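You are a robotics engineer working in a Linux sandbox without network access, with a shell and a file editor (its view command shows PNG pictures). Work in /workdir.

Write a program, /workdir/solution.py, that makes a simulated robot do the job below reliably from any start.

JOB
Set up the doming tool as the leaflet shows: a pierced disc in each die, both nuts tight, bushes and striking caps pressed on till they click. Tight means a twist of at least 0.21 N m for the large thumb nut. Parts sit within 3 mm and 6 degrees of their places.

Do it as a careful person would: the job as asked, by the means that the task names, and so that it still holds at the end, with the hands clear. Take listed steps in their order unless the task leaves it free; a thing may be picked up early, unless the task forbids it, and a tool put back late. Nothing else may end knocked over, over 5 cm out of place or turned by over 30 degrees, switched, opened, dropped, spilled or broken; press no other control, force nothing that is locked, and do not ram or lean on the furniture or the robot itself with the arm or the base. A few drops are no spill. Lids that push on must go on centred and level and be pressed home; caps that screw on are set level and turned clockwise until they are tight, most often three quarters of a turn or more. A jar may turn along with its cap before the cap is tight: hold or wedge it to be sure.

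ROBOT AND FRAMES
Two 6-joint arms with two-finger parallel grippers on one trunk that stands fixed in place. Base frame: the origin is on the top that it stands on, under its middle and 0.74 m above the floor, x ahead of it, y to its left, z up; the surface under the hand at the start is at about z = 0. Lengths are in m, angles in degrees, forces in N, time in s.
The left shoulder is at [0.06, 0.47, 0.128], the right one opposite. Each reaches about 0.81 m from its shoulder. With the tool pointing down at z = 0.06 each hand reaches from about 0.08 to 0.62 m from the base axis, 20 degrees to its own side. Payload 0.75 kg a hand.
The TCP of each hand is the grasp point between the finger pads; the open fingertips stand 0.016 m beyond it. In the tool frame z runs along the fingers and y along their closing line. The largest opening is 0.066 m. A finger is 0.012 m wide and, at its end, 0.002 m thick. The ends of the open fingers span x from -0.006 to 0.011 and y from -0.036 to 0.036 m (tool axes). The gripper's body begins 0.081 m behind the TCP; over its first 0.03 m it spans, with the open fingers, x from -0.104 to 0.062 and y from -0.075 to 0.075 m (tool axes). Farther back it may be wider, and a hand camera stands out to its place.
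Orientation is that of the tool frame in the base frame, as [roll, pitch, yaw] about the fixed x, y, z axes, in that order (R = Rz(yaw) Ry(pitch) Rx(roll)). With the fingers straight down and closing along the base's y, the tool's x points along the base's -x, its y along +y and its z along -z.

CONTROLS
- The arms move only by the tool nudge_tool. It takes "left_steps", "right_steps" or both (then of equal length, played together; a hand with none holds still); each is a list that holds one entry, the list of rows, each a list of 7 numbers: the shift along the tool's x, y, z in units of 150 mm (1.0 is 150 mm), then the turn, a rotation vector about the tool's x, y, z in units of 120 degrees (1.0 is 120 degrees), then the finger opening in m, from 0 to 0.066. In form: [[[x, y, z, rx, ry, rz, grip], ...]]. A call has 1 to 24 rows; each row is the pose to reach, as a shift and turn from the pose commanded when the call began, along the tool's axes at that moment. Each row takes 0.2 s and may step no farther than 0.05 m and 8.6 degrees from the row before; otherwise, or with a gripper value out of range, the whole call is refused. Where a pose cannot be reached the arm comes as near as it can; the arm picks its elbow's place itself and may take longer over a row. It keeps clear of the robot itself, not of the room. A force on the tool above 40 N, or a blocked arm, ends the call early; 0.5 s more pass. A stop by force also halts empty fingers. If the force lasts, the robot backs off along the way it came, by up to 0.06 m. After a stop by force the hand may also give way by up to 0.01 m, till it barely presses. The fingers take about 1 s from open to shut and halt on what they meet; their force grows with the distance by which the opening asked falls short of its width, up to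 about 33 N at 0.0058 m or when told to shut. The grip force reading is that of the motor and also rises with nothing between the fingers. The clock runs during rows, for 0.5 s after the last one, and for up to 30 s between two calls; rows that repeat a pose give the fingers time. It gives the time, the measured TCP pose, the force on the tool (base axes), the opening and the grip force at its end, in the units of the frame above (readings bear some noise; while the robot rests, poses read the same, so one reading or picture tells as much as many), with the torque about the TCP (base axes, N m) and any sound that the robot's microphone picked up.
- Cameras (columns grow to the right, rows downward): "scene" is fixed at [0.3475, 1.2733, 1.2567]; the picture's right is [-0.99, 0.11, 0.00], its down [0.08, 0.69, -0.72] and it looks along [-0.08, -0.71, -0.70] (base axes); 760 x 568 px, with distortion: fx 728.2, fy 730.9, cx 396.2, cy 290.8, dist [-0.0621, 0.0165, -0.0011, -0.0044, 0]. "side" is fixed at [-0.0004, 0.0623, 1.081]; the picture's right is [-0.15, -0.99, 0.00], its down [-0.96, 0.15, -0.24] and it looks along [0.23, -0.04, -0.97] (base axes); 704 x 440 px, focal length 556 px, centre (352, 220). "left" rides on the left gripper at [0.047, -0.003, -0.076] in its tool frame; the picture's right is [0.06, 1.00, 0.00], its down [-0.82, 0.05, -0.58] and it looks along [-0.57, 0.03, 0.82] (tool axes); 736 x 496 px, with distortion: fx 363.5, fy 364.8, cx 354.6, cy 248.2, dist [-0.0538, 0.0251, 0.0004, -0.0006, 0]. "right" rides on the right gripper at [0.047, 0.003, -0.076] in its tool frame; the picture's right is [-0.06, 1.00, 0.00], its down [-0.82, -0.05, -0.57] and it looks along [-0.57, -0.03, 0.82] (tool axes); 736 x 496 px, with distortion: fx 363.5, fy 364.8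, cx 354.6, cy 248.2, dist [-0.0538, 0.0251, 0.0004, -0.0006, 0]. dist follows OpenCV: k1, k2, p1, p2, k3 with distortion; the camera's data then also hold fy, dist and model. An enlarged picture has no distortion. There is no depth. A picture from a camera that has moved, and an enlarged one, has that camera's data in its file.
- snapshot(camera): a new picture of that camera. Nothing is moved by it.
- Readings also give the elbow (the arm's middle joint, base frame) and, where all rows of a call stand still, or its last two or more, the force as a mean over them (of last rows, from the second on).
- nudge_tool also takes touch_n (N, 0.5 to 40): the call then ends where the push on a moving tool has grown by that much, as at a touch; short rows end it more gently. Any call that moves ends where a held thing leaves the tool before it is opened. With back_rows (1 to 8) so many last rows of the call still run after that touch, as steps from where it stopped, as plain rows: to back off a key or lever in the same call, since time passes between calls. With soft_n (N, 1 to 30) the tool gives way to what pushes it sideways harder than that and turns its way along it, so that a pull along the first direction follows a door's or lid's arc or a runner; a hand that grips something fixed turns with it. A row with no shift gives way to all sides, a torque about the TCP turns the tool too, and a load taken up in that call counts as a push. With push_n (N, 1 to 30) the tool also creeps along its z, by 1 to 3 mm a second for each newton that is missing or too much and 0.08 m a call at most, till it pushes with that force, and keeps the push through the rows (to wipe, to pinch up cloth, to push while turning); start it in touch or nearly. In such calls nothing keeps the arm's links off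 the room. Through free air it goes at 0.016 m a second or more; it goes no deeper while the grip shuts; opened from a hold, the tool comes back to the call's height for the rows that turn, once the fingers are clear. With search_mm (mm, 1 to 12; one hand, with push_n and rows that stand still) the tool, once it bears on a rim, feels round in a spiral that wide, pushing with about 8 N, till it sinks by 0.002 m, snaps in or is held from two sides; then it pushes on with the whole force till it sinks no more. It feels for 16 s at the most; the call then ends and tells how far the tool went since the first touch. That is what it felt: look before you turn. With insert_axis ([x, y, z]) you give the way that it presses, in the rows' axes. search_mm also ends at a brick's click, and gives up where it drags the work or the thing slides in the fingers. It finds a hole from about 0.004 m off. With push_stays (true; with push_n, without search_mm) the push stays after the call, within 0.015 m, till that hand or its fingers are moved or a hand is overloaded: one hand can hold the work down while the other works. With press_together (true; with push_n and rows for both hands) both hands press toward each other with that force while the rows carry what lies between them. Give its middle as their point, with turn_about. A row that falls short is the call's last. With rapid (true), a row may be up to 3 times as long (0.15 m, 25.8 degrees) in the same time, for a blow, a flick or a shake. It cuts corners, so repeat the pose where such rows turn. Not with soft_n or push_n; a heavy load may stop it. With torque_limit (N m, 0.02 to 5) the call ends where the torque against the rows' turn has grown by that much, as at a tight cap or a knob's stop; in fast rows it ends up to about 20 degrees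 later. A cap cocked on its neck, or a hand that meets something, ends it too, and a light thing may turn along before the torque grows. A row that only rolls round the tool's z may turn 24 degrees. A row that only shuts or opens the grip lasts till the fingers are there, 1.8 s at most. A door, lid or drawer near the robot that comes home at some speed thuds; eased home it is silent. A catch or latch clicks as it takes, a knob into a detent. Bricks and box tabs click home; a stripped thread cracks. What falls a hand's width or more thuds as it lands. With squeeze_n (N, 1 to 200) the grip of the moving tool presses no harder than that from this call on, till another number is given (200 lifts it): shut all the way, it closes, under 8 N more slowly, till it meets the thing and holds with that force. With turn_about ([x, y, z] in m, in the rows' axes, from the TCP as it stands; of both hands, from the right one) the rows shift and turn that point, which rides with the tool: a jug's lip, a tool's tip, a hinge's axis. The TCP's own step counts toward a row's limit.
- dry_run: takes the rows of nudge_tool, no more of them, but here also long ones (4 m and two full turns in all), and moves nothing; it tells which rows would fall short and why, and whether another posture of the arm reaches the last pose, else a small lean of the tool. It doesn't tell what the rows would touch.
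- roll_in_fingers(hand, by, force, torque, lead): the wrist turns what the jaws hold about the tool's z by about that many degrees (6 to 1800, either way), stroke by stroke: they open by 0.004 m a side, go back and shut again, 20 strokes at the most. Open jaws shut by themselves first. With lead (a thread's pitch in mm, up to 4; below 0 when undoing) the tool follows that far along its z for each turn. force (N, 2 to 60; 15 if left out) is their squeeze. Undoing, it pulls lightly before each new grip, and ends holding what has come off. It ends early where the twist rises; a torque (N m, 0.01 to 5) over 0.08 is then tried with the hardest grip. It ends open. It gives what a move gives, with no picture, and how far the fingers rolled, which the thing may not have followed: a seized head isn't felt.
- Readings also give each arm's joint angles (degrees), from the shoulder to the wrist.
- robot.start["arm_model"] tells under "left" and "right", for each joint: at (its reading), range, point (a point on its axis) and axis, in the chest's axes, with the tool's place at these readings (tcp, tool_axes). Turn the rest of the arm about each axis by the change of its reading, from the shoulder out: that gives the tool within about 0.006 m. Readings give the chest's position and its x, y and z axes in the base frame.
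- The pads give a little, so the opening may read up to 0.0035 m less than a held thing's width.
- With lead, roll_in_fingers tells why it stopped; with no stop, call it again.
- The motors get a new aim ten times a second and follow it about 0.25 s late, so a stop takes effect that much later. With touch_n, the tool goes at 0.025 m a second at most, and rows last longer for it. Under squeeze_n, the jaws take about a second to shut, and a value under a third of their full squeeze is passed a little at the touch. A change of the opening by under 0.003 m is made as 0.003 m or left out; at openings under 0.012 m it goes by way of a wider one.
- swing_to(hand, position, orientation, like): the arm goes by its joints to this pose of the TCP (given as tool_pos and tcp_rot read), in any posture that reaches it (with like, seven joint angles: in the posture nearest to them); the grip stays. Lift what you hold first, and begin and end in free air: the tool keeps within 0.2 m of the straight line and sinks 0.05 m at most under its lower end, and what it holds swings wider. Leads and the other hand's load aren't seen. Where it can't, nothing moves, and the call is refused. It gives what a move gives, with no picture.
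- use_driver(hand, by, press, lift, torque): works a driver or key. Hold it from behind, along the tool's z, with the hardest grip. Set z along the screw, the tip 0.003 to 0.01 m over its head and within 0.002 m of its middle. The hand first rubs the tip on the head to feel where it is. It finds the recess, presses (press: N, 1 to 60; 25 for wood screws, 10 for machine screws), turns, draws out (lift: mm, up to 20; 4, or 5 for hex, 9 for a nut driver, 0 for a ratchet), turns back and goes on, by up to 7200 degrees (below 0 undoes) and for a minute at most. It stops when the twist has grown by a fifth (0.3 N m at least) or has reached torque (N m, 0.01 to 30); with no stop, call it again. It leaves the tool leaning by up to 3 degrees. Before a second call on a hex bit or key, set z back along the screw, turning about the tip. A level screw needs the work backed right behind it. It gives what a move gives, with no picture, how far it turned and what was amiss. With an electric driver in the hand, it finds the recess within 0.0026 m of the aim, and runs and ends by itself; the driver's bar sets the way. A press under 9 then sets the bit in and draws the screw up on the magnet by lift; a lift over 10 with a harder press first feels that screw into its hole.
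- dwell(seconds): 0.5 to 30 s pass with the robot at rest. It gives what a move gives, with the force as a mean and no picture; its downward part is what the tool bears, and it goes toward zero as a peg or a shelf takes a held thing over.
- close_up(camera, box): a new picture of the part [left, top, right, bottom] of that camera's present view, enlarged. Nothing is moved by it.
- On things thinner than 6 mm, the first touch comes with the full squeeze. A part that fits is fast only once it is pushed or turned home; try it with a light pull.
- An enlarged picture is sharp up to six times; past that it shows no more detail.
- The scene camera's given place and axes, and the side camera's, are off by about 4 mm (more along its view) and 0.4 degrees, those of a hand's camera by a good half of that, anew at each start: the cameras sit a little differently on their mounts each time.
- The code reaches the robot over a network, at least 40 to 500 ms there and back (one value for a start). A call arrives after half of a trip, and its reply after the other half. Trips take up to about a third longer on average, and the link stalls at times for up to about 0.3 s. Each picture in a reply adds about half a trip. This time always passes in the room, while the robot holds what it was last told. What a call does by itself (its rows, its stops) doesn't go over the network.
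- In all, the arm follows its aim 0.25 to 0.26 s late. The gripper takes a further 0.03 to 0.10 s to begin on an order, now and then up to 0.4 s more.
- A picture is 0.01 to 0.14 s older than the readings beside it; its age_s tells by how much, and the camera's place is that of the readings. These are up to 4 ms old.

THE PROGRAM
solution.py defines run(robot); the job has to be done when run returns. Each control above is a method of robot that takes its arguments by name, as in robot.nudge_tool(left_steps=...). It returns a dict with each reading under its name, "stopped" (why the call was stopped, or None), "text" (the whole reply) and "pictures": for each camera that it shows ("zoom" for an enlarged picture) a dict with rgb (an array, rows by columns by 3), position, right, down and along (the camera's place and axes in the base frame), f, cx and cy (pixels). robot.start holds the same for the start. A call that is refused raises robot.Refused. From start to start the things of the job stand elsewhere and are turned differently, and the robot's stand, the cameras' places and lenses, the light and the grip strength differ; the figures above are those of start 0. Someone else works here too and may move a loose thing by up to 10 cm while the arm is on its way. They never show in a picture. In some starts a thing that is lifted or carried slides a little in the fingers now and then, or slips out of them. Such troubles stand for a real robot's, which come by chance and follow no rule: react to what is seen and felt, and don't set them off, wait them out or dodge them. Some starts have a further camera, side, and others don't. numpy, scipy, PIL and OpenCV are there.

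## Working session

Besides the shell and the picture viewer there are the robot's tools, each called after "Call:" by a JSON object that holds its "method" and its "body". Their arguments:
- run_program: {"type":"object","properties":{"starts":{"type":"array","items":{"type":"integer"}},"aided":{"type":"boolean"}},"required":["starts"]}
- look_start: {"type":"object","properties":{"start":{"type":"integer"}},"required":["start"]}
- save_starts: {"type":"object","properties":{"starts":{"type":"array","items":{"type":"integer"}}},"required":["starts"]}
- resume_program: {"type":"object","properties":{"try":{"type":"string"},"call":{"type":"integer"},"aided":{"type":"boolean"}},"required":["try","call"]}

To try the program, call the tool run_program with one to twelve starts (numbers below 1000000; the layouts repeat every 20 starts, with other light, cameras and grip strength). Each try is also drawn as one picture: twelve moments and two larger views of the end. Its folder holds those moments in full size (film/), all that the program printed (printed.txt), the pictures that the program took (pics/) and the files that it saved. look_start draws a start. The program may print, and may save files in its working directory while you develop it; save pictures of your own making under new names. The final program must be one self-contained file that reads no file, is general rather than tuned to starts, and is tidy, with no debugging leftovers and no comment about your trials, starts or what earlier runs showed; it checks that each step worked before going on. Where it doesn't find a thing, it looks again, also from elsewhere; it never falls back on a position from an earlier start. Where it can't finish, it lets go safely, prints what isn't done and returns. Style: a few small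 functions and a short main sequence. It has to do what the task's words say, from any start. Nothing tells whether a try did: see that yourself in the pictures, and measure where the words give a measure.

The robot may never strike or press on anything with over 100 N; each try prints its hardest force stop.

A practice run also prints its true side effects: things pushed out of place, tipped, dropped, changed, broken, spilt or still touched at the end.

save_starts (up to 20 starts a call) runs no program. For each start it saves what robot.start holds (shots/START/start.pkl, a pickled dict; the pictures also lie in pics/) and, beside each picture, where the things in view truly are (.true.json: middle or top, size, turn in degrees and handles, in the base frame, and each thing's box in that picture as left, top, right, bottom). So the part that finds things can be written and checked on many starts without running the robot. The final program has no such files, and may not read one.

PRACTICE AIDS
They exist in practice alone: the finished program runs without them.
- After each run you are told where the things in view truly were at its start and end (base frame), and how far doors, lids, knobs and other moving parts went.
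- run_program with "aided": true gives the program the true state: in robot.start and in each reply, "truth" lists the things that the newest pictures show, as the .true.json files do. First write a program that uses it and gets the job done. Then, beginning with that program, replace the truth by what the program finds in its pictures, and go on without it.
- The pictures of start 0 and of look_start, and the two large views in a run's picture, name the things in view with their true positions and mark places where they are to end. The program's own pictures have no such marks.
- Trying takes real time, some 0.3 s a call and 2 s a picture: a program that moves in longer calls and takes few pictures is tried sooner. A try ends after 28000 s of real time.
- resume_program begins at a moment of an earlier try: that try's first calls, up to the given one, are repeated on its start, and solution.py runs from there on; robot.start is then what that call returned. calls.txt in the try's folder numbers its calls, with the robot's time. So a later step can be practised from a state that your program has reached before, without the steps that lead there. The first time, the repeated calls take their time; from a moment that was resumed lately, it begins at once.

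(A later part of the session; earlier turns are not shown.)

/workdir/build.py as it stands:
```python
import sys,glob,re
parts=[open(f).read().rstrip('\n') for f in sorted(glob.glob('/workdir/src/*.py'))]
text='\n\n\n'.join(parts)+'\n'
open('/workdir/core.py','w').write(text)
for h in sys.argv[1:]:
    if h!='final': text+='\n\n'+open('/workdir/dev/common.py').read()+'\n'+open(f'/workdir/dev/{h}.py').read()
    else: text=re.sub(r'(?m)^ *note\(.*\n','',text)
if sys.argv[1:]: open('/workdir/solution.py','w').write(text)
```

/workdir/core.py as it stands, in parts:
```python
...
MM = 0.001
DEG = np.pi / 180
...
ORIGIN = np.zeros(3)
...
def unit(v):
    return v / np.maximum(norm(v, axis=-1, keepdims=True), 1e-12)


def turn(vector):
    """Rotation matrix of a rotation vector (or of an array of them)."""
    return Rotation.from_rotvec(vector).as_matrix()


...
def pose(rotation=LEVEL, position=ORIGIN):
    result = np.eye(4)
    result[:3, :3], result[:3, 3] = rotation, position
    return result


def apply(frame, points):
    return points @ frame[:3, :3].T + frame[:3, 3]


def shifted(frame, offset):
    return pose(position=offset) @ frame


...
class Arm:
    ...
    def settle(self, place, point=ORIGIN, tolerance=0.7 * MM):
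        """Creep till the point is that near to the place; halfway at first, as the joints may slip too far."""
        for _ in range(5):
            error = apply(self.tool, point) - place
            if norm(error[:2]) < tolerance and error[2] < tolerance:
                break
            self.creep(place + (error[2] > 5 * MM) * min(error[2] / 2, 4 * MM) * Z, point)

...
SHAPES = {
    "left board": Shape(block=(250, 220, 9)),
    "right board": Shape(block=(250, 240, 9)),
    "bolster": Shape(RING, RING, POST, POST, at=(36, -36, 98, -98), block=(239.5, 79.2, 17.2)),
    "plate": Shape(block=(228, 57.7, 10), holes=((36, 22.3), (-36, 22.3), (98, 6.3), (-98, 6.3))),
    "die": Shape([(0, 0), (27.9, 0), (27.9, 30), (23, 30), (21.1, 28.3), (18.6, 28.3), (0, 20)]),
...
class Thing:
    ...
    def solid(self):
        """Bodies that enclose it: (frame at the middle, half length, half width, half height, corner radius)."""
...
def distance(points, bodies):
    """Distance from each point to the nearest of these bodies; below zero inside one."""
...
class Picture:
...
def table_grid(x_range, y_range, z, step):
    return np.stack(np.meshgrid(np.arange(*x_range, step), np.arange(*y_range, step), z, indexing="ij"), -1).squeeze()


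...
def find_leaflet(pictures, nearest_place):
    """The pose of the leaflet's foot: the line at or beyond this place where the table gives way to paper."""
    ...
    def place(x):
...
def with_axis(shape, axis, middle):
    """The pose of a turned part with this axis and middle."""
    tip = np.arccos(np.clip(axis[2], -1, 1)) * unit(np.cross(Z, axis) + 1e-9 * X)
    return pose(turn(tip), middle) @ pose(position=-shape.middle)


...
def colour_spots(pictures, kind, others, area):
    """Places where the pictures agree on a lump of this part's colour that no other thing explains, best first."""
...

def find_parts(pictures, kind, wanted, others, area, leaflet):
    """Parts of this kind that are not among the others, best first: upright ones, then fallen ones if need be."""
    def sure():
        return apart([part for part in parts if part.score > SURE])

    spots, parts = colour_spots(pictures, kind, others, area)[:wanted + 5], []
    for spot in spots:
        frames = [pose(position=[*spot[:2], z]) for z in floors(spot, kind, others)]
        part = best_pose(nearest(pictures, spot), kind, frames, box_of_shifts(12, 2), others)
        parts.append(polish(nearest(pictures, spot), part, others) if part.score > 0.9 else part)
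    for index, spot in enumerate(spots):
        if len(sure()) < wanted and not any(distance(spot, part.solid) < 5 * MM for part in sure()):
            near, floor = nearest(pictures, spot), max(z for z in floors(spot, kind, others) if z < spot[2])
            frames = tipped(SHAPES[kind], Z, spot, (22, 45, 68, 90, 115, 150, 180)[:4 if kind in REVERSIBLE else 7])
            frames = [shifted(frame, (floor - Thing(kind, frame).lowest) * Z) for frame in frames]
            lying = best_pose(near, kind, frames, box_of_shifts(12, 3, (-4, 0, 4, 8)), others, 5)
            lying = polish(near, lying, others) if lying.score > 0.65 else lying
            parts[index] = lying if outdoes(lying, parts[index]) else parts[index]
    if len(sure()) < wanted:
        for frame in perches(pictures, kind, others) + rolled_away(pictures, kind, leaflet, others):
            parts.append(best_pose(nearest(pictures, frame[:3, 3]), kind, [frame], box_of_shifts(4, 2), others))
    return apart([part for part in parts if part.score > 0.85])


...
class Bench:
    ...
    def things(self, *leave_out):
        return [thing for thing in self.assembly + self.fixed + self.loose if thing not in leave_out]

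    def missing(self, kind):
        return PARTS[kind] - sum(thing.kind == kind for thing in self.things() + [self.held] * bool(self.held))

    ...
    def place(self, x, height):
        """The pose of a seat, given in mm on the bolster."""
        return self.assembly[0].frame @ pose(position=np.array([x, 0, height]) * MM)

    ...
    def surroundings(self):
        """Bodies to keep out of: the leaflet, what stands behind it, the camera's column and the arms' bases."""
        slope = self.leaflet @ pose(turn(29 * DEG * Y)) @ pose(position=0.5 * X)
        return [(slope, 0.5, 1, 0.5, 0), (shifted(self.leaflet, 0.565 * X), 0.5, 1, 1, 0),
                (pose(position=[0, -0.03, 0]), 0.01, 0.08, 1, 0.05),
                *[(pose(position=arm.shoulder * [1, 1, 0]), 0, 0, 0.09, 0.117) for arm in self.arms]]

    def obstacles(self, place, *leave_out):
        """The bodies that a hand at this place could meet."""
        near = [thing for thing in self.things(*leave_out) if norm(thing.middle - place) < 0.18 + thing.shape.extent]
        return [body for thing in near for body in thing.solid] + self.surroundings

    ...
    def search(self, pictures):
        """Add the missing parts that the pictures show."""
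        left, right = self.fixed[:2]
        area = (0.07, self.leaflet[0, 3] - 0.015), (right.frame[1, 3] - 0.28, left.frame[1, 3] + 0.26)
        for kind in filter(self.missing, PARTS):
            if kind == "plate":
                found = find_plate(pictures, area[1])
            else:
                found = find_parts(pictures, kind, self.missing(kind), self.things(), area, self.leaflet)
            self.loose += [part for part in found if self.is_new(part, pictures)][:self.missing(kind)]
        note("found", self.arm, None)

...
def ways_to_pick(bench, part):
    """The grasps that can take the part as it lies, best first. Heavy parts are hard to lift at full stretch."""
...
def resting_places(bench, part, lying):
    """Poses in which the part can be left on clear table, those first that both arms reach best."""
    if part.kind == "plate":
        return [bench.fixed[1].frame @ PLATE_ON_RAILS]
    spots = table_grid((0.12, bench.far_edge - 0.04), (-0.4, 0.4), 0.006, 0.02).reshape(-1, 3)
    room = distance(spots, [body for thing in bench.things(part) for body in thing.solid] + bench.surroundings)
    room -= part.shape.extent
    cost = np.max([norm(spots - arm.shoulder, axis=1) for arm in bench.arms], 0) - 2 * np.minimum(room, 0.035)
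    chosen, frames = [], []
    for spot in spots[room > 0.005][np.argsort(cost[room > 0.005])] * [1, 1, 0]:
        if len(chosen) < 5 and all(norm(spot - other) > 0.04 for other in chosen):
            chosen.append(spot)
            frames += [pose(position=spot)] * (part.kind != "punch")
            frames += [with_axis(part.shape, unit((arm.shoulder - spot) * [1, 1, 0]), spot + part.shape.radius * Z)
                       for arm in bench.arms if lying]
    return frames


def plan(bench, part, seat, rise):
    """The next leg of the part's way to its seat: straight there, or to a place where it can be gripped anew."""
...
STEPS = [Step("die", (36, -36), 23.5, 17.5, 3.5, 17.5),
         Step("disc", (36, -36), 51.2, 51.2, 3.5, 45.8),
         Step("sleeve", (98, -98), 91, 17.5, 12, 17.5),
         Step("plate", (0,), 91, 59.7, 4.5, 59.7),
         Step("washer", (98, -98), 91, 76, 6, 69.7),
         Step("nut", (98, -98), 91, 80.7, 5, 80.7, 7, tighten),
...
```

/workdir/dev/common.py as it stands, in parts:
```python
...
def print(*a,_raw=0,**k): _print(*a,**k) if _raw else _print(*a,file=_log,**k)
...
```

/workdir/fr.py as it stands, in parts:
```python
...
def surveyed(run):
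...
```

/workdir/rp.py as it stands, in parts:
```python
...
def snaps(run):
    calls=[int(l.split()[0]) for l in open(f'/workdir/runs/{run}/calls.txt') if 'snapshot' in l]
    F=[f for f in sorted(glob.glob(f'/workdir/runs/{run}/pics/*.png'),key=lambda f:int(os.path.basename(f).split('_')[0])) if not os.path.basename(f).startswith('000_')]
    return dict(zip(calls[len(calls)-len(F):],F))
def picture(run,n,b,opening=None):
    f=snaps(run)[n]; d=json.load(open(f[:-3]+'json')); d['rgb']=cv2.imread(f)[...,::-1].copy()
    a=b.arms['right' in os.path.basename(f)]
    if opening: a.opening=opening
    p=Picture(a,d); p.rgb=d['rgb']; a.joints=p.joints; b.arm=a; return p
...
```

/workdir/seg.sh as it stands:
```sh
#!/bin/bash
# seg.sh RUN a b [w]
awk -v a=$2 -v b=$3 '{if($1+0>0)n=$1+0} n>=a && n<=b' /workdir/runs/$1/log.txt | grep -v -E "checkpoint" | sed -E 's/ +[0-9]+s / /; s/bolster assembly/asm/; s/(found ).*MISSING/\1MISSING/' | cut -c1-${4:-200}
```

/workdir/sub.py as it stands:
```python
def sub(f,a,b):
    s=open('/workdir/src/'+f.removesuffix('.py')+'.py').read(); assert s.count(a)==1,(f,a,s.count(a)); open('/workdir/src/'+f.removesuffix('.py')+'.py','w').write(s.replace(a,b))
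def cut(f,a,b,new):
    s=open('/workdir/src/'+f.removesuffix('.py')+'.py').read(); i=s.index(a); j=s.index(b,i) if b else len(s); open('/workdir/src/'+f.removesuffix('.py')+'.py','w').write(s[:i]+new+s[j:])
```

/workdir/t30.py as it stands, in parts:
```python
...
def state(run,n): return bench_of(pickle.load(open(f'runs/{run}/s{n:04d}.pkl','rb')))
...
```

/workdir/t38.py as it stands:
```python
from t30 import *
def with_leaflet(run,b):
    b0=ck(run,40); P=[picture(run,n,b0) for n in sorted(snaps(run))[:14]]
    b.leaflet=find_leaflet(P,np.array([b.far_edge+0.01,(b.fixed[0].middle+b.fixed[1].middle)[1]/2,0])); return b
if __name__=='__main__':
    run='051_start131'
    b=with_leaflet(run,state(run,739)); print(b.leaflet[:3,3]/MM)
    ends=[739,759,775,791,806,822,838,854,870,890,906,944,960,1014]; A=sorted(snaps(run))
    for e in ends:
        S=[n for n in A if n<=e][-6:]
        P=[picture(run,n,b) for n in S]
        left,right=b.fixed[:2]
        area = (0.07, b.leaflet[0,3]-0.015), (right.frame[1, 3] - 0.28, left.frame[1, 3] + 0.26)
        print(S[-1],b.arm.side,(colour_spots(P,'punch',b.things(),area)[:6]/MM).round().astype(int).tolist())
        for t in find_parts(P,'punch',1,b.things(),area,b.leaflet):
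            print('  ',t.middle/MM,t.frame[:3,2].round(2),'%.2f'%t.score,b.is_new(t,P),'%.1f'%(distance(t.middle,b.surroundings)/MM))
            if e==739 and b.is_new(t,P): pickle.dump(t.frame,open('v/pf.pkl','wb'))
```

View /workdir/v/a.png

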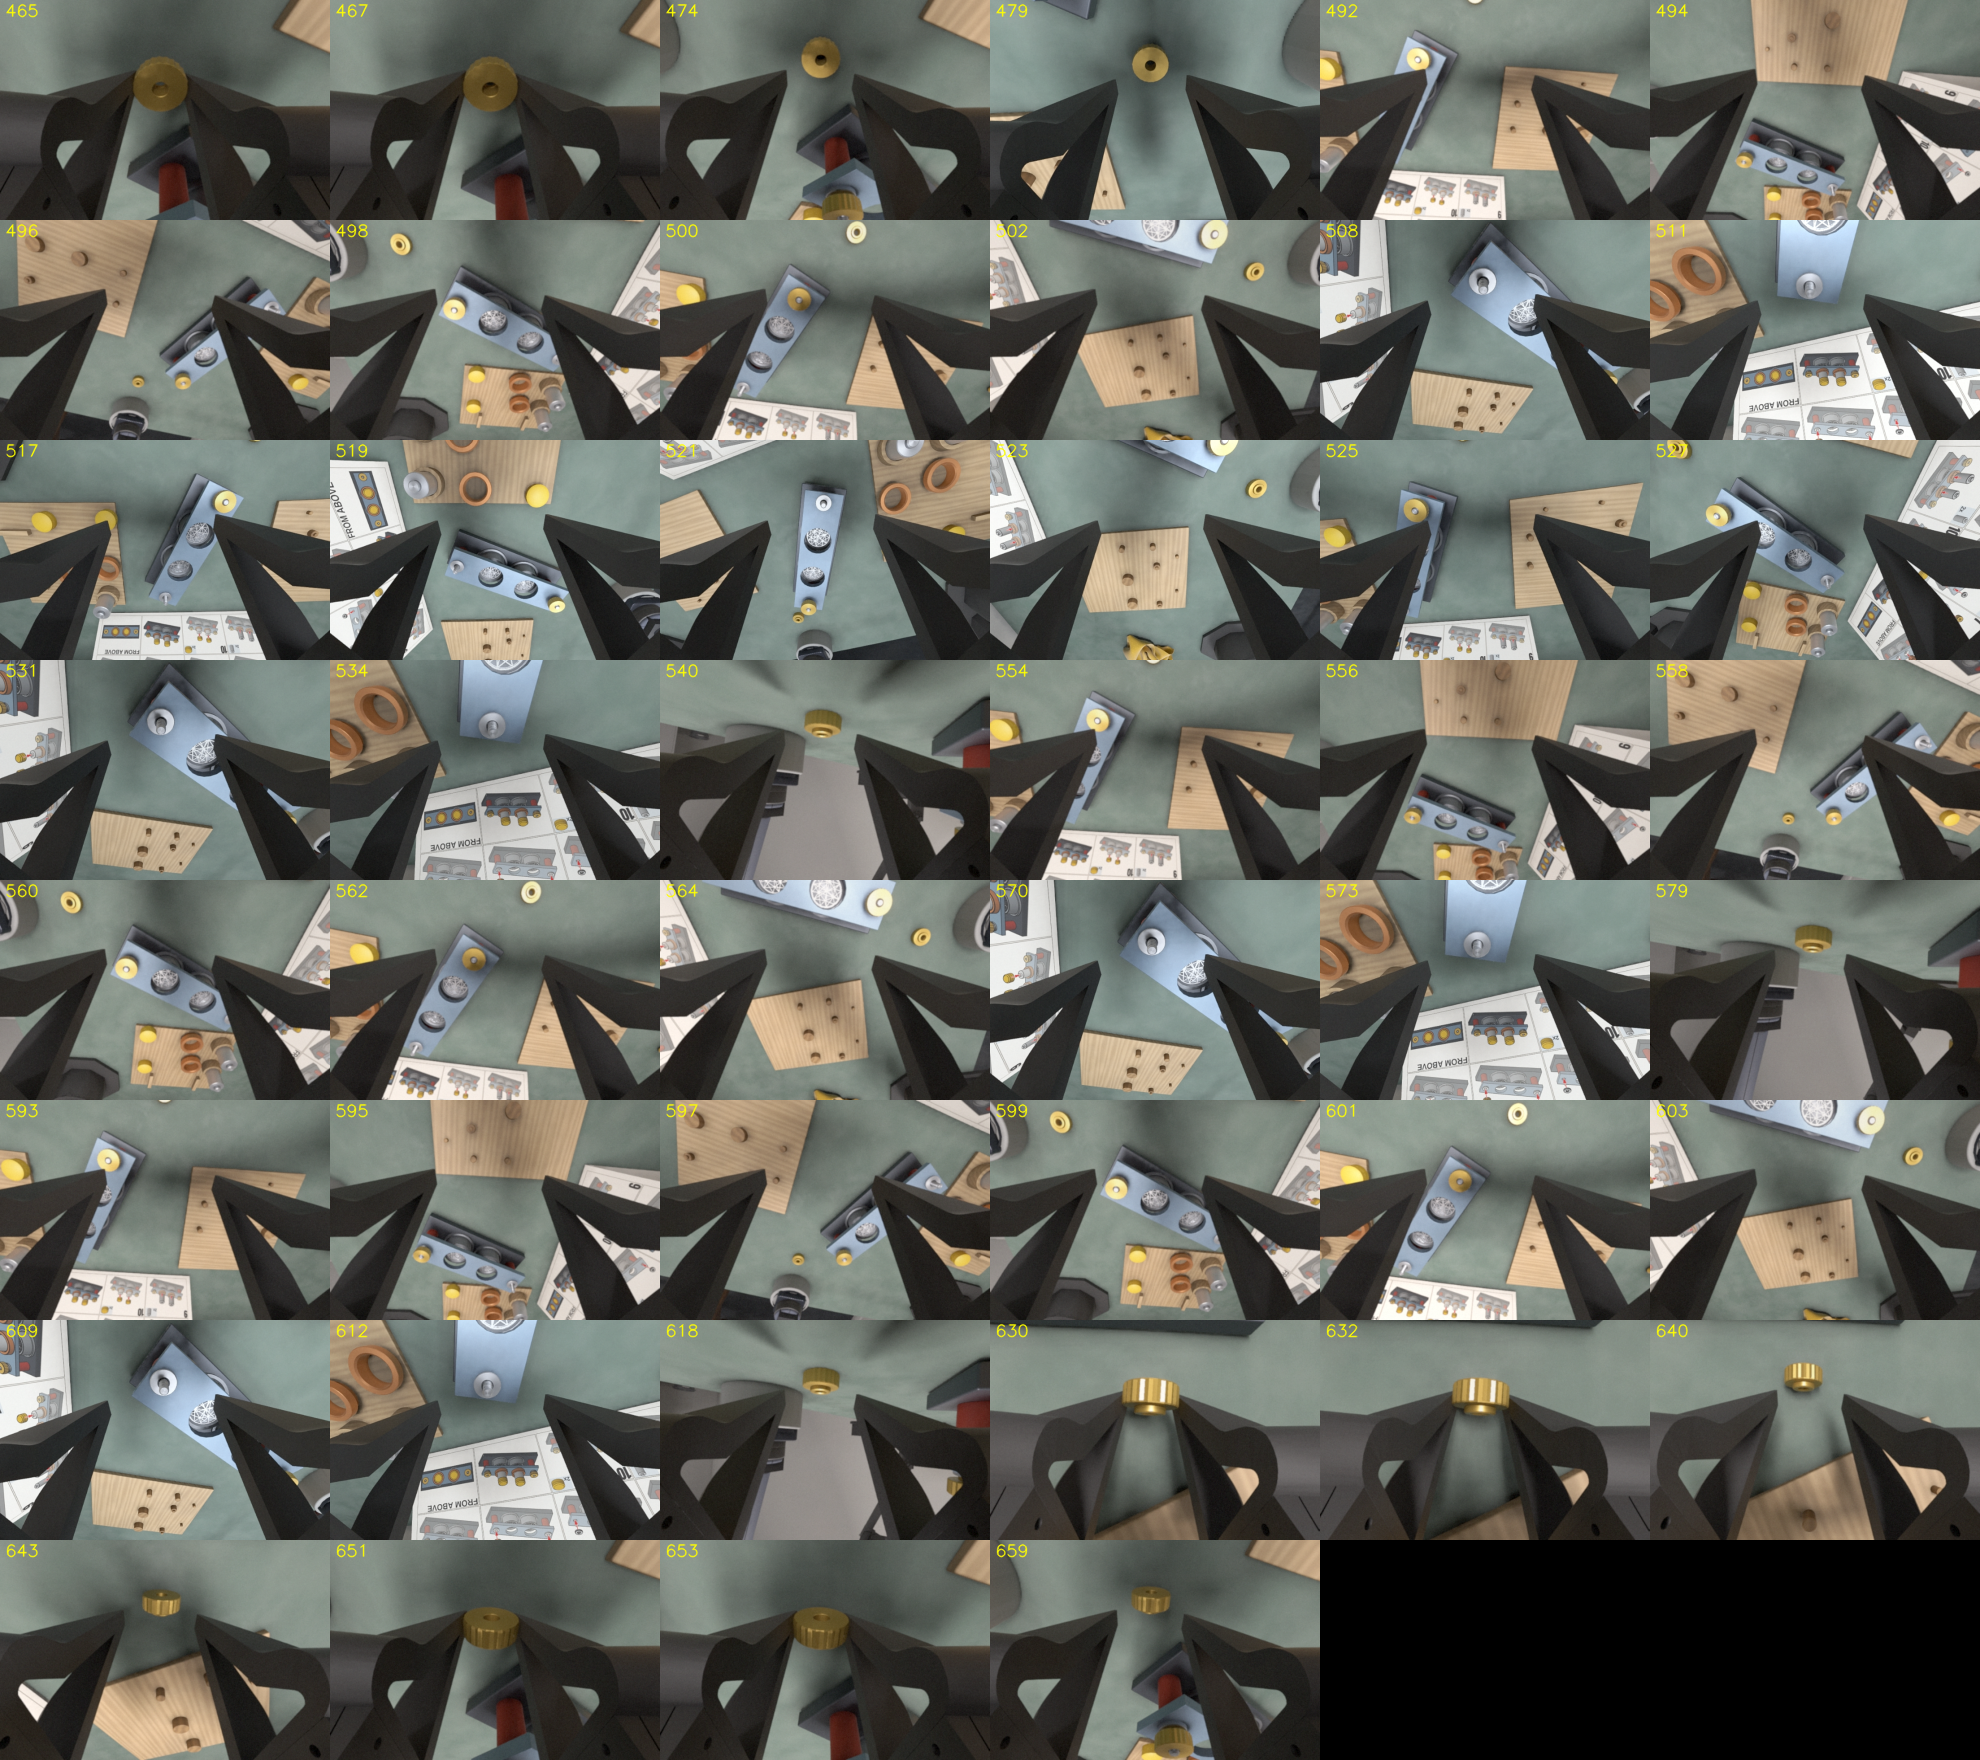

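```bash
cd /workdir; ./seg.sh 051_start154 690 740 200; awk '$1>=700 && $1<=710' runs/051_start154/moves.txt; sed -n '540,552p;579,591p;618,628p' runs/053_start206/calls.txt | tr '\n' ';'; grep -h "passed its limit" runs/0[45]*/log.txt | grep STOP | cut -c1-260 | tail -30
```

```text
  692 r  press  [0.2 -0.8 4.7]0 12.5
  693 r  press  [1.0 -0.1 4.4]6 12.5
  694 r  press  [1.6 -0.2 4.2]13 12.5
  695 r  press  [1.7 -1.2 4.2]17 12.6
   HEARD 696 snap
  696 r  press  [1.3 -1.3 3.0]16 12.6
  697 r  leg cap [190.6 -313.1 15.7] lean 178 tool 48 pitch 50 cost 41.6 STAGE [201.8 -107.6 19.0][-0.2 1.0 -0.0]
  700 r cap check [-1.7 0.4 -0.7][3.2 2.7 -0.1] 0.78
   STOP 707 nudge_tool stopped in row 1 (right hand): the force on the tool passed its limit  [0.2128, -0.3044, 0.0312] [-0.6, -0.6, 2.7] [8.6, 8.1, 0.0, 143.0, 49.4, 68.4, -155.1]
cap: stopped in row 1 (right hand): the force on the tool passed its limit at 46 N (the readings are from after the stop); the commanded pose is now the measured one
  732 r asm [0.3 -0.0 -0.5][0.0 0.0 0.1] 0.59
  732 r cap seat [0.0 0.6 -1.4][2.1 0.5 0.1] 0.39
  732 r  bare 0.65
  732 r cap seat [1.1 0.2 1.1][-0.2 -11.6 -0.6] 0.43
  732 r  bare 0.65
  732 r  found cap[192,-312,15]1.33 
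  732 r  leg cap [191.5 -312.2 15.0] lean 1 tool 1 pitch 0 cost 0.0 
  735 r cap check [0.0 -1.0 -0.6][0.7 -1.4 -0.1] 1.22
  739 r cap grip open 37.0 [2.5 3.1 18.3]
701 6 [0.2128, -0.3063, 0.0362] [-176.7, 51.3, -50.1] [1.4, -1.6, 4.9] [8.6, 6.7, 0.0, 142.7, 48.1, 69.1, -153.7] 0.0525
702 2 [0.2118, -0.3068, 0.032] [-176.7, 51.3, -49.7] [1.0, -0.1, 4.7] [8.6, 7.5, 0.0, 143.0, 48.2, 68.5, -154.6] 0.0525
703 2 [0.2114, -0.3055, 0.0311] [-176.7, 51.7, -50.2] [1.0, 0.4, 10.3] [8.6, 7.9, 0.0, 143.1, 48.9, 68.4, -155.0] 0.0525
704 3 [0.2111, -0.3053, 0.0307] [-176.9, 52.0, -50.4] [1.1, 0.8, 19.4] [8.6, 8.1, 0.0, 143.1, 49.0, 68.4, -155.0] 0.0523
705 3 [0.2113, -0.3052, 0.0306] [-176.8, 51.9, -50.4] [0.4, -0.9, 28.5] [8.6, 8.1, 0.0, 143.1, 49.0, 68.4, -155.1] 0.0525
706 3 [0.2115, -0.3054, 0.0306] [-176.8, 51.9, -50.4] [-3.8, -0.9, 38.5] [8.6, 8.2, 0.0, 143.1, 49.1, 68.3, -155.1] 0.0525
708 1 [0.2128, -0.3044, 0.0312] [-176.5, 52.0, -50.4] [-0.6, -0.6, 2.7] [8.6, 8.1, 0.0, 143.0, 49.4, 68.4, -155.1] 0.0488
709 2 [0.2127, -0.3045, 0.0312] [-176.5, 52.0, -50.3] [-0.7, 0.7, 4.4] [8.6, 8.1, 0.0, 143.0, 49.3, 68.4, -155.1] 0.0368
710 1 [0.2128, -0.3043, 0.0312] [-176.4, 52.0, -50.4] [0.8, -0.4, 3.2] [8.6, 8.1, 0.0, 143.0, 49.4, 68.4, -155.1] 0.0488
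540 1098.4 s snapshot;541 1100.9 s nudge_tool;542 1102.2 s nudge_tool;543 1103.9 s nudge_tool;544 1105.5 s nudge_tool;545 1107.1 s nudge_tool;546 1108.7 s nudge_tool;547 1109.9 s nudge_tool;548 1111.6 s nudge_tool;549 1113.0 s nudge_tool;550 1114.7 s nudge_tool;551 1120.6 s nudge_tool;552 1123.2 s nudge_tool;579 1197.2 s snapshot;580 1199.7 s nudge_tool;581 1201.1 s nudge_tool;582 1202.7 s nudge_tool;583 1204.3 s nudge_tool;584 1206.1 s nudge_tool;585 1207.7 s nudge_tool;586 1209.0 s nudge_tool;587 1210.6 s nudge_tool;588 1211.9 s nudge_tool;589 1213.7 s nudge_tool;590 1219.5 s nudge_tool;591 1222.4 s nudge_tool;618 1295.4 s snapshot;619 1298.0 s nudge_tool;620 1299.5 s nudge_tool;621 1300.9 s nudge_tool;622 1302.5 s nudge_tool;623 1304.1 s nudge_tool;624 1305.7 s nudge_tool;625 1307.4 s nudge_tool;626 1309.4 s nudge_tool;627 1315.3 s nudge_tool;628 1318.5 s nudge_tool;   STOP 704 nudge_tool stopped in row 5 (left hand): the force on the tool passed its limit a [0.4165, -0.1121, 0.0785] [-14.2, 16.7, -4.9] [50.2, 52.0, 0.0, 47.7, 40.0, 50.0, -49.9]
   STOP 706 nudge_tool stopped in row 5 (left hand): the force on the tool passed its limit a [0.4164, -0.1169, 0.0946] [-14.9, 16.7, -4.6] [50.5, 51.7, 0.0, 45.4, 39.1, 51.1, -49.4]
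   STOP 708 nudge_tool stopped in row 6 (left hand): the force on the tool passed its limit a [0.405, -0.1083, 0.1166] [-12.8, 17.4, -5.8] [51.0, 50.0, 0.0, 42.6, 34.3, 58.2, -41.9]
   STOP 710 nudge_tool stopped in row 4 (left hand): the force on the tool passed its limit a [0.3909, -0.1129, 0.1219] [-11.0, 15.5, -6.6] [52.3, 48.5, 0.0, 44.3, 34.0, 57.8, -42.0]
   STOP 712 nudge_tool stopped in row 4 (left hand): the force on the tool passed its limit a [0.3805, -0.1075, 0.1211] [-13.0, 15.4, -6.5] [52.9, 47.3, 0.0, 46.0, 32.9, 59.3, -40.6]
   STOP 46 nudge_tool stopped in row 4 (right hand): the force on the tool passed its limit  [0.4188, 0.0639, 0.0572] [5.0, 8.0, -1.7] [54.8, 58.4, 0.0, 29.1, 4.3, 76.0, -2.8]
   STOP 48 nudge_tool stopped in row 4 (right hand): the force on the tool passed its limit  [0.416, 0.0603, 0.0544] [-14.1, -19.7, -8.0] [54.8, 59.1, 0.0, 27.9, 4.3, 78.3, -3.1]
   STOP 50 nudge_tool stopped in row 3 (right hand): the force on the tool passed its limit  [0.4165, 0.0616, 0.0445] [-11.6, -15.8, -5.0] [54.8, 58.8, 0.0, 30.3, 4.4, 75.7, -3.1]
   STOP 52 nudge_tool stopped in row 4 (right hand): the force on the tool passed its limit  [0.4171, 0.0625, 0.0527] [-2.0, -2.2, -2.6] [54.8, 58.9, 0.0, 28.7, 4.4, 76.8, -3.0]
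   STOP 54 nudge_tool stopped in row 3 (right hand): the force on the tool passed its limit  [0.4173, 0.0617, 0.041] [-5.6, -7.5, -2.7] [54.8, 58.9, 0.0, 30.8, 4.3, 75.0, -3.0]
   STOP 56 nudge_tool stopped in row 3 (right hand): the force on the tool passed its limit  [0.417, 0.061, 0.0384] [-2.5, -3.4, -2.7] [54.8, 58.9, 0.0, 31.3, 4.3, 74.7, -3.0]
   STOP 58 nudge_tool stopped in row 3 (right hand): the force on the tool passed its limit  [0.4105, 0.0517, 0.0387] [2.8, 3.3, 1.2] [54.8, 57.9, 0.0, 32.8, 4.2, 77.1, -2.9]
   STOP 60 nudge_tool stopped in row 3 (right hand): the force on the tool passed its limit  [0.4074, 0.0473, 0.0392] [-6.6, -10.4, -2.6] [54.8, 57.6, 0.0, 33.1, 4.1, 78.4, -2.8]
   STOP 62 nudge_tool stopped in row 3 (right hand): the force on the tool passed its limit  [0.4082, 0.0485, 0.0417] [0.6, 1.2, -0.7] [54.8, 57.3, 0.0, 33.3, 4.2, 77.9, -2.7]
   STOP 64 nudge_tool stopped in row 3 (right hand): the force on the tool passed its limit  [0.4078, 0.0477, 0.0438] [0.9, 1.1, -0.9] [54.8, 57.1, 0.0, 33.2, 4.2, 78.4, -2.7]
   STOP 66 nudge_tool stopped in row 4 (right hand): the force on the tool passed its limit  [0.3991, 0.0352, 0.0595] [3.6, 4.8, -0.4] [54.8, 57.1, 0.0, 29.9, 4.1, 86.1, -2.1]
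   STOP 68 nudge_tool stopped in row 3 (right hand): the force on the tool passed its limit  [0.3991, 0.0342, 0.0682] [1.0, 1.2, -1.7] [54.7, 56.1, 0.0, 30.1, 4.1, 86.3, -2.1]
   STOP 70 nudge_tool stopped in row 4 (right hand): the force on the tool passed its limit  [0.3995, 0.0344, 0.0732] [-0.1, 0.7, -2.7] [54.7, 55.0, 0.0, 31.3, 4.1, 85.5, -2.1]
   STOP 825 nudge_tool stopped in row 4 (left hand): the force on the tool passed its limit a [0.4231, -0.1151, 0.0731] [1.4, -1.5, -1.5] [50.3, 51.9, 0.0, 49.8, 41.6, 45.5, -55.0]
   STOP 827 nudge_tool stopped in row 5 (left hand): the force on the tool passed its limit a [0.4212, -0.1147, 0.0779] [2.4, -2.4, -0.5] [50.6, 51.8, 0.0, 48.2, 38.9, 47.5, -51.3]
   STOP 829 nudge_tool stopped in row 5 (left hand): the force on the tool passed its limit a [0.4222, -0.1113, 0.0823] [-14.8, 17.2, -4.6] [50.2, 51.6, 0.0, 47.4, 38.0, 49.3, -49.6]
   STOP 831 nudge_tool stopped in row 4 (left hand): the force on the tool passed its limit a [0.43, -0.114, 0.0893] [1.9, -2.0, 0.7] [49.8, 51.3, 0.0, 48.1, 40.4, 46.6, -54.1]
   STOP 833 nudge_tool stopped in row 4 (left hand): the force on the tool passed its limit a [0.4261, -0.1141, 0.087] [2.3, -2.5, -0.2] [50.0, 51.2, 0.0, 48.5, 40.4, 46.9, -53.8]
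   STOP 835 nudge_tool stopped in row 5 (left hand): the force on the tool passed its limit a [0.4203, -0.1115, 0.0821] [-13.8, 16.9, -5.9] [50.5, 51.1, 0.0, 48.5, 37.6, 48.4, -49.7]
   STOP 837 nudge_tool stopped in row 5 (left hand): the force on the tool passed its limit a [0.4231, -0.1128, 0.0939] [-14.4, 15.7, -6.1] [50.3, 50.9, 0.0, 46.9, 37.9, 49.3, -49.5]
   STOP 839 nudge_tool stopped in row 6 (left hand): the force on the tool passed its limit a [0.3992, -0.1089, 0.1226] [-13.8, 19.8, -6.5] [52.0, 47.9, 0.0, 45.2, 32.3, 56.4, -41.7]
   STOP 915 nudge_tool stopped in row 6 (left hand): the force on the tool passed its limit a [0.3569, -0.1346, 0.0996] [-8.3, 13.4, -7.4] [57.5, 53.5, 0.0, 36.2, 24.8, 62.6, -43.3]
   STOP 624 nudge_tool stopped in row 3 (left hand): the force on the tool passed its limit a [0.1967, 0.0178, 0.0243] [0.9, 1.0, 0.6] [80.9, 20.2, 0.0, 129.5, -142.5, 31.2, 165.7]
   STOP 48 nudge_tool stopped in row 2 (left hand): the force on the tool passed its limit a [0.3089, -0.1277, 0.0383] [4.3, -10.9, -0.5] [70.9, 56.7, 0.0, 36.9, -12.4, 67.9, -156.5]
   STOP 707 nudge_tool stopped in row 1 (right hand): the force on the tool passed its limit  [0.2128, -0.3044, 0.0312] [-0.6, -0.6, 2.7] [8.6, 8.1, 0.0, 143.0, 49.4, 68.4, -155.1]
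```

```bash
cd /workdir; cat > t45.py <<'E'
import glob,re,numpy as np
R=[]
for f in glob.glob('runs/051_*/moves.txt')+glob.glob('runs/04[3-8]_*/moves.txt'):
    for l in open(f):
        v=[float(x) for x in re.findall(r'-?\d+\.?\d*(?:e-?\d+)?',l)]
        if len(v)==19: R.append(v)
R=np.array(R); z,fz,el=R[:,4],R[:,10],R[:,14]
for name,m in(('air',z>0.15),('air stretched',(z>0.15)&(el<45)),('all',z>0),('stretched',el<45)):
    print(name,m.sum(),np.percentile(fz[m],[0.1,1,50,99,99.9]).round(1),(fz[m]>16).sum())
m=(fz>16)&(el<50); print(R[m][:,[0,1,2,3,4,8,9,10,14,18]][:30].round(3).tolist())
E
python3 t45.py
```

```text
air 8746 [-11.2  -8.9  -3.8   5.8   8.3] 0
air stretched 1131 [-13.7 -10.6  -5.4   7.5   8.5] 0
all 35706 [-12.3  -9.    1.5  15.7  23.2] 325
stretched 2762 [-13.4 -10.3  -1.8   7.4  13.8] 1
[[551.0, 4.0, 0.266, 0.04, 0.098, -1.5, -2.0, 16.1, 49.6, 0.044], [552.0, 4.0, 0.267, 0.04, 0.097, -3.0, -1.4, 19.8, 49.4, 0.044], [559.0, 2.0, 0.36, 0.042, 0.024, -1.0, 0.5, 16.4, 40.2, 0.044], [553.0, 4.0, 0.266, 0.042, 0.098, -4.1, -9.6, 16.8, 48.7, 0.045], [554.0, 4.0, 0.266, 0.042, 0.097, -4.2, -11.1, 19.4, 48.4, 0.044], [709.0, 4.0, 0.264, 0.04, 0.097, -4.5, -8.0, 17.1, 49.7, 0.044]]
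```

```bash
cd /workdir; cat > e1.py <<'E'
from sub import *
sub('20_arm','''        """Creep till the point is that near to the place; halfway at first, as the joints may slip too far."""''','''        """Creep till the point is that near to the place or the hand bears on something; halfway at first."""''')
sub('20_arm','''            if norm(error[:2]) < tolerance and error[2] < tolerance:''','''            if max(norm(error[:2]), error[2]) < tolerance or self.force[2] > 15:''')
sub('70_bench','''                (pose(position=[0, -0.03, 0]), 0.01, 0.08, 1, 0.05),
''','''                (pose(position=ORIGIN), 0, 0, 0.065, 0.056), (pose(position=-0.02 * X), 0, 0, 1, 0.055),
''')
sub('70_bench','''area = (0.07, self''','''area = (0.03, self''')
sub('70_bench','''                found = find_parts(pictures, kind, self.missing(kind), self.things(), area, self.leaflet)
''','''                spots = colour_spots(pictures, kind, self.things(), area)
                spots = spots[distance(spots, self.surroundings) > 5 * MM]
                found = find_parts(pictures, kind, self.missing(kind), self.things(), spots, self.leaflet)
''')
sub('60_find','''wanted, others, area, leaflet):
    """Parts of this kind that are not among the others, best first: upright ones, then fallen ones if need be."""''','''wanted, others, spots, leaflet):
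    """Parts of this kind, best first: upright ones at these spots, then fallen ones if need be."""''')
sub('60_find','''    spots, parts = colour_spots(pictures, kind, others, area)[:wanted + 5], []''','''    spots, parts = spots[:wanted + 5], []''')
sub('75_plan','''table_grid((0.12, bench.far_edge''','''table_grid((0.14, bench.far_edge''')
E
python3 e1.py; python3 build.py >/dev/null; grep -n "^def distance" -A14 src/*.py; cat > t46.py <<'E'
from t30 import *
run='053_start208'
b,P=surveyed(run); b.leaflet=find_leaflet(P,np.array([b.far_edge+0.01,(b.fixed[0].middle+b.fixed[1].middle)[1]/2,0]))
todo=[(s,x) for s in STEPS for x in s.xs]
A=sorted(snaps(run)); base=b.assembly[0]
near=min((36,-36),key=lambda x:b.place(x,0)[0,3])
b.assembly+=[Thing(s.kind,b.place(x,s.seat-s.travel)) for s,x in todo if s.kind not in('punch','cap') or s.kind=='punch' and x==near]
b.search([picture(run,n,b,0.0659) for n in (709,711,713,715,717,719)]); caps=[t for t in b.loose if t.kind=='cap']; print([(t.kind,(t.middle/MM).round()) for t in b.loose])
step=[s for s in STEPS if s.kind=='punch'][0]
for e in (765,787,809,834,857,880,905):
    S=[n for n in A if n<=e][-6:]; b.loose=list(caps)
    P=[picture(run,n,b,0.0659) for n in S]; side=b.arm.side; b.search(P)
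    for t in b.loose[2:]:
        leg=plan(b,t,b.place(-near,step.release),(step.entry-step.release+12)*MM)
        print(S,side,t.kind,(t.middle/MM).round(),t.frame[:3,2].round(2),'%.2f'%t.score,'%.1f'%leg.cost,leg.arm and leg.arm.side,leg.arm and (leg.goal[:3,3]/MM).round(),flush=True)
    if len(b.loose)<3: print(S,side,'none')
E
time python3 t46.py
```

```text
src/30_shapes.py:187:def distance(points, bodies):
src/30_shapes.py-188-    """Distance from each point to the nearest of these bodies; below zero inside one."""
src/30_shapes.py-189-    least = np.full(points.shape[:-1], np.inf)
src/30_shapes.py-190-    for frame, length, width, height, radius in bodies:
src/30_shapes.py-191-        local = abs((points - frame[:3, 3]) @ frame[:3, :3]) - [length, width, height]
src/30_shapes.py-192-        side = corner_distance(local[..., 0], local[..., 1]) - radius
src/30_shapes.py-193-        least = np.minimum(least, corner_distance(side, local[..., 2]))
src/30_shapes.py-194-    return least
src/30_shapes.py-195-
src/30_shapes.py-196-
src/30_shapes.py-197-def corner_distance(a, b):
src/30_shapes.py-198-    return np.hypot(np.maximum(a, 0), np.maximum(b, 0)) + np.minimum(np.maximum(a, b), 0)
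fit 0.7229773202129813
[('cap', array([ 249., -243.,   16.])), ('cap', array([ 261., -303.,   17.])), ('punch', array([ 504., -140.,   17.]))]
[755, 757, 759, 761, 763, 765] left punch [76. 69. 17.] [-0.08  1.    0.05] 1.11 6.9 left [360. -47.  46.]
[777, 779, 781, 783, 785, 787] right punch [76. 67. 19.] [-0.24  0.97 -0.07] 1.13 6.1 left [360. -47.  46.]
[799, 801, 803, 805, 807, 809] left punch [77. 69. 17.] [-0.08  1.    0.05] 1.12 6.5 left [360. -47.  46.]
[824, 826, 828, 830, 832, 834] right punch [83. 62. 26.] [-0.19 -0.9  -0.4 ] 1.01 12.1 right [148.  43.  18.]
[844, 846, 848, 850, 852, 854] right punch [87. 58. 28.] [-0.34 -0.78 -0.53] 1.03 12.3 right [146. -77.  18.]
[866, 868, 870, 876, 878, 880] left punch [82. 68. 15.] [-0.23  0.97 -0.07] 1.14 5.9 left [360. -47.  46.]
[886, 892, 895, 901, 903, 905] right punch [79. 67. 22.] [-0.24  0.96 -0.1 ] 1.25 5.9 left [360. -47.  46.]
real	1m5.637s
user	1m6.008s
sys	0m0.458s
```

```bash
cd /workdir; cat > t47.py <<'E'
from t38 import *
run='051_start131'; kind=sys.argv[1]
b=with_leaflet(run,state(run,739) if kind=='punch' else ck(run,150)); print([t.kind for t in b.assembly])
b.loose=[t for t in b.loose if t.kind!=kind]
step=[s for s in STEPS if s.kind==kind][0]; sh=SHAPES[kind]; r=sh.radius
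cases=[]
for t in b.fixed[:2]+b.assembly[:1]:
    l,w,h=t.solid[0][1:4]; h*=2; gap=np.sqrt(max(r*r-max(r-h,0)**2,0))
    for n,e,a in ((X,l,Y),(-X,l,Y),(Y,w,X),(-Y,w,X)):
        p=apply(t.frame,n*(e+gap)+0.03*a+r*Z)
        if p[0]<b.far_edge and abs(p[1]+0.09)<0.3: cases.append((t.kind,p,t.frame[:3,:3]@a))
for a in (-50,0,50): cases.append(('column',turn(a*DEG*Z)@((0.05+r)*X)+r*Z,turn(a*DEG*Z)@Y))
for name,p,ax in cases:
    out=[]
    for way in 1,-1:
        part=Thing(kind,with_axis(sh,way*ax,p)); W=ways_to_pick(b,part)
        across=unit(np.cross(Z,ax)); bodies=b.obstacles(p); away=max((across,-across),key=lambda w:distance(p+0.03*w,bodies))
        V=ways_to_pick(b,Thing(kind,shifted(part.frame,0.008*away+(0.45*r+0.007)*Z)))
        out.append('grip %s roll %s'%('%.1f'%W[0].cost if W else 'none','%.1f'%V[0].cost if V else 'none'))
    print(kind,name,(p/MM).round(),out,flush=True)
E
(python3 t47.py punch > v/p.txt & python3 t47.py sleeve > v/s.txt; wait); cat v/p.txt v/s.txt
```

```text
['bolster', 'die', 'die', 'disc', 'disc', 'sleeve', 'sleeve', 'plate', 'washer', 'washer', 'nut', 'nut', 'bush', 'bush', 'punch']
punch left board [372.  54.  18.] ['grip 0.0 roll 0.0', 'grip 0.0 roll 0.0']
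punch right board [ 200. -339.   18.] ['grip 9.6 roll 0.0', 'grip 0.4 roll 0.1']
punch right board [ 371. -235.   18.] ['grip 0.0 roll 0.0', 'grip 0.0 roll 0.0']
punch bolster [263.  52.  18.] ['grip none roll 1.1', 'grip none roll 4.6']
punch bolster [ 213. -219.   18.] ['grip 2.5 roll 0.8', 'grip none roll 3.2']
punch bolster [216. -49.  18.] ['grip none roll 1.8', 'grip 7.4 roll 2.2']
punch bolster [330. -70.  18.] ['grip 11.5 roll 2.2', 'grip none roll 1.8']
punch column [ 44. -52.  18.] ['grip none roll none', 'grip none roll none']
punch column [68.  0. 18.] ['grip none roll none', 'grip none roll none']
punch column [44. 52. 18.] ['grip none roll none', 'grip none roll none']
['bolster', 'die', 'die', 'disc', 'disc']
sleeve left board [372.  58.  11.] ['grip 4.1 roll 0.0', 'grip 3.7 roll 0.0']
sleeve right board [ 204. -339.   11.] ['grip 7.0 roll 0.0', 'grip 7.9 roll 0.0']
sleeve right board [ 371. -239.   11.] ['grip 4.0 roll 0.0', 'grip 4.7 roll 0.0']
sleeve bolster [261.  46.  12.] ['grip none roll 0.5', 'grip none roll 0.3']
sleeve bolster [ 214. -213.   12.] ['grip none roll 0.3', 'grip none roll 0.6']
sleeve bolster [222. -50.  12.] ['grip none roll 1.5', 'grip none roll 1.6']
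sleeve bolster [323. -69.  12.] ['grip none roll 1.6', 'grip none roll 1.5']
sleeve column [ 40. -47.  12.] ['grip none roll none', 'grip none roll none']
sleeve column [62.  0. 12.] ['grip none roll none', 'grip none roll none']
sleeve column [40. 47. 12.] ['grip none roll none', 'grip none roll none']
```

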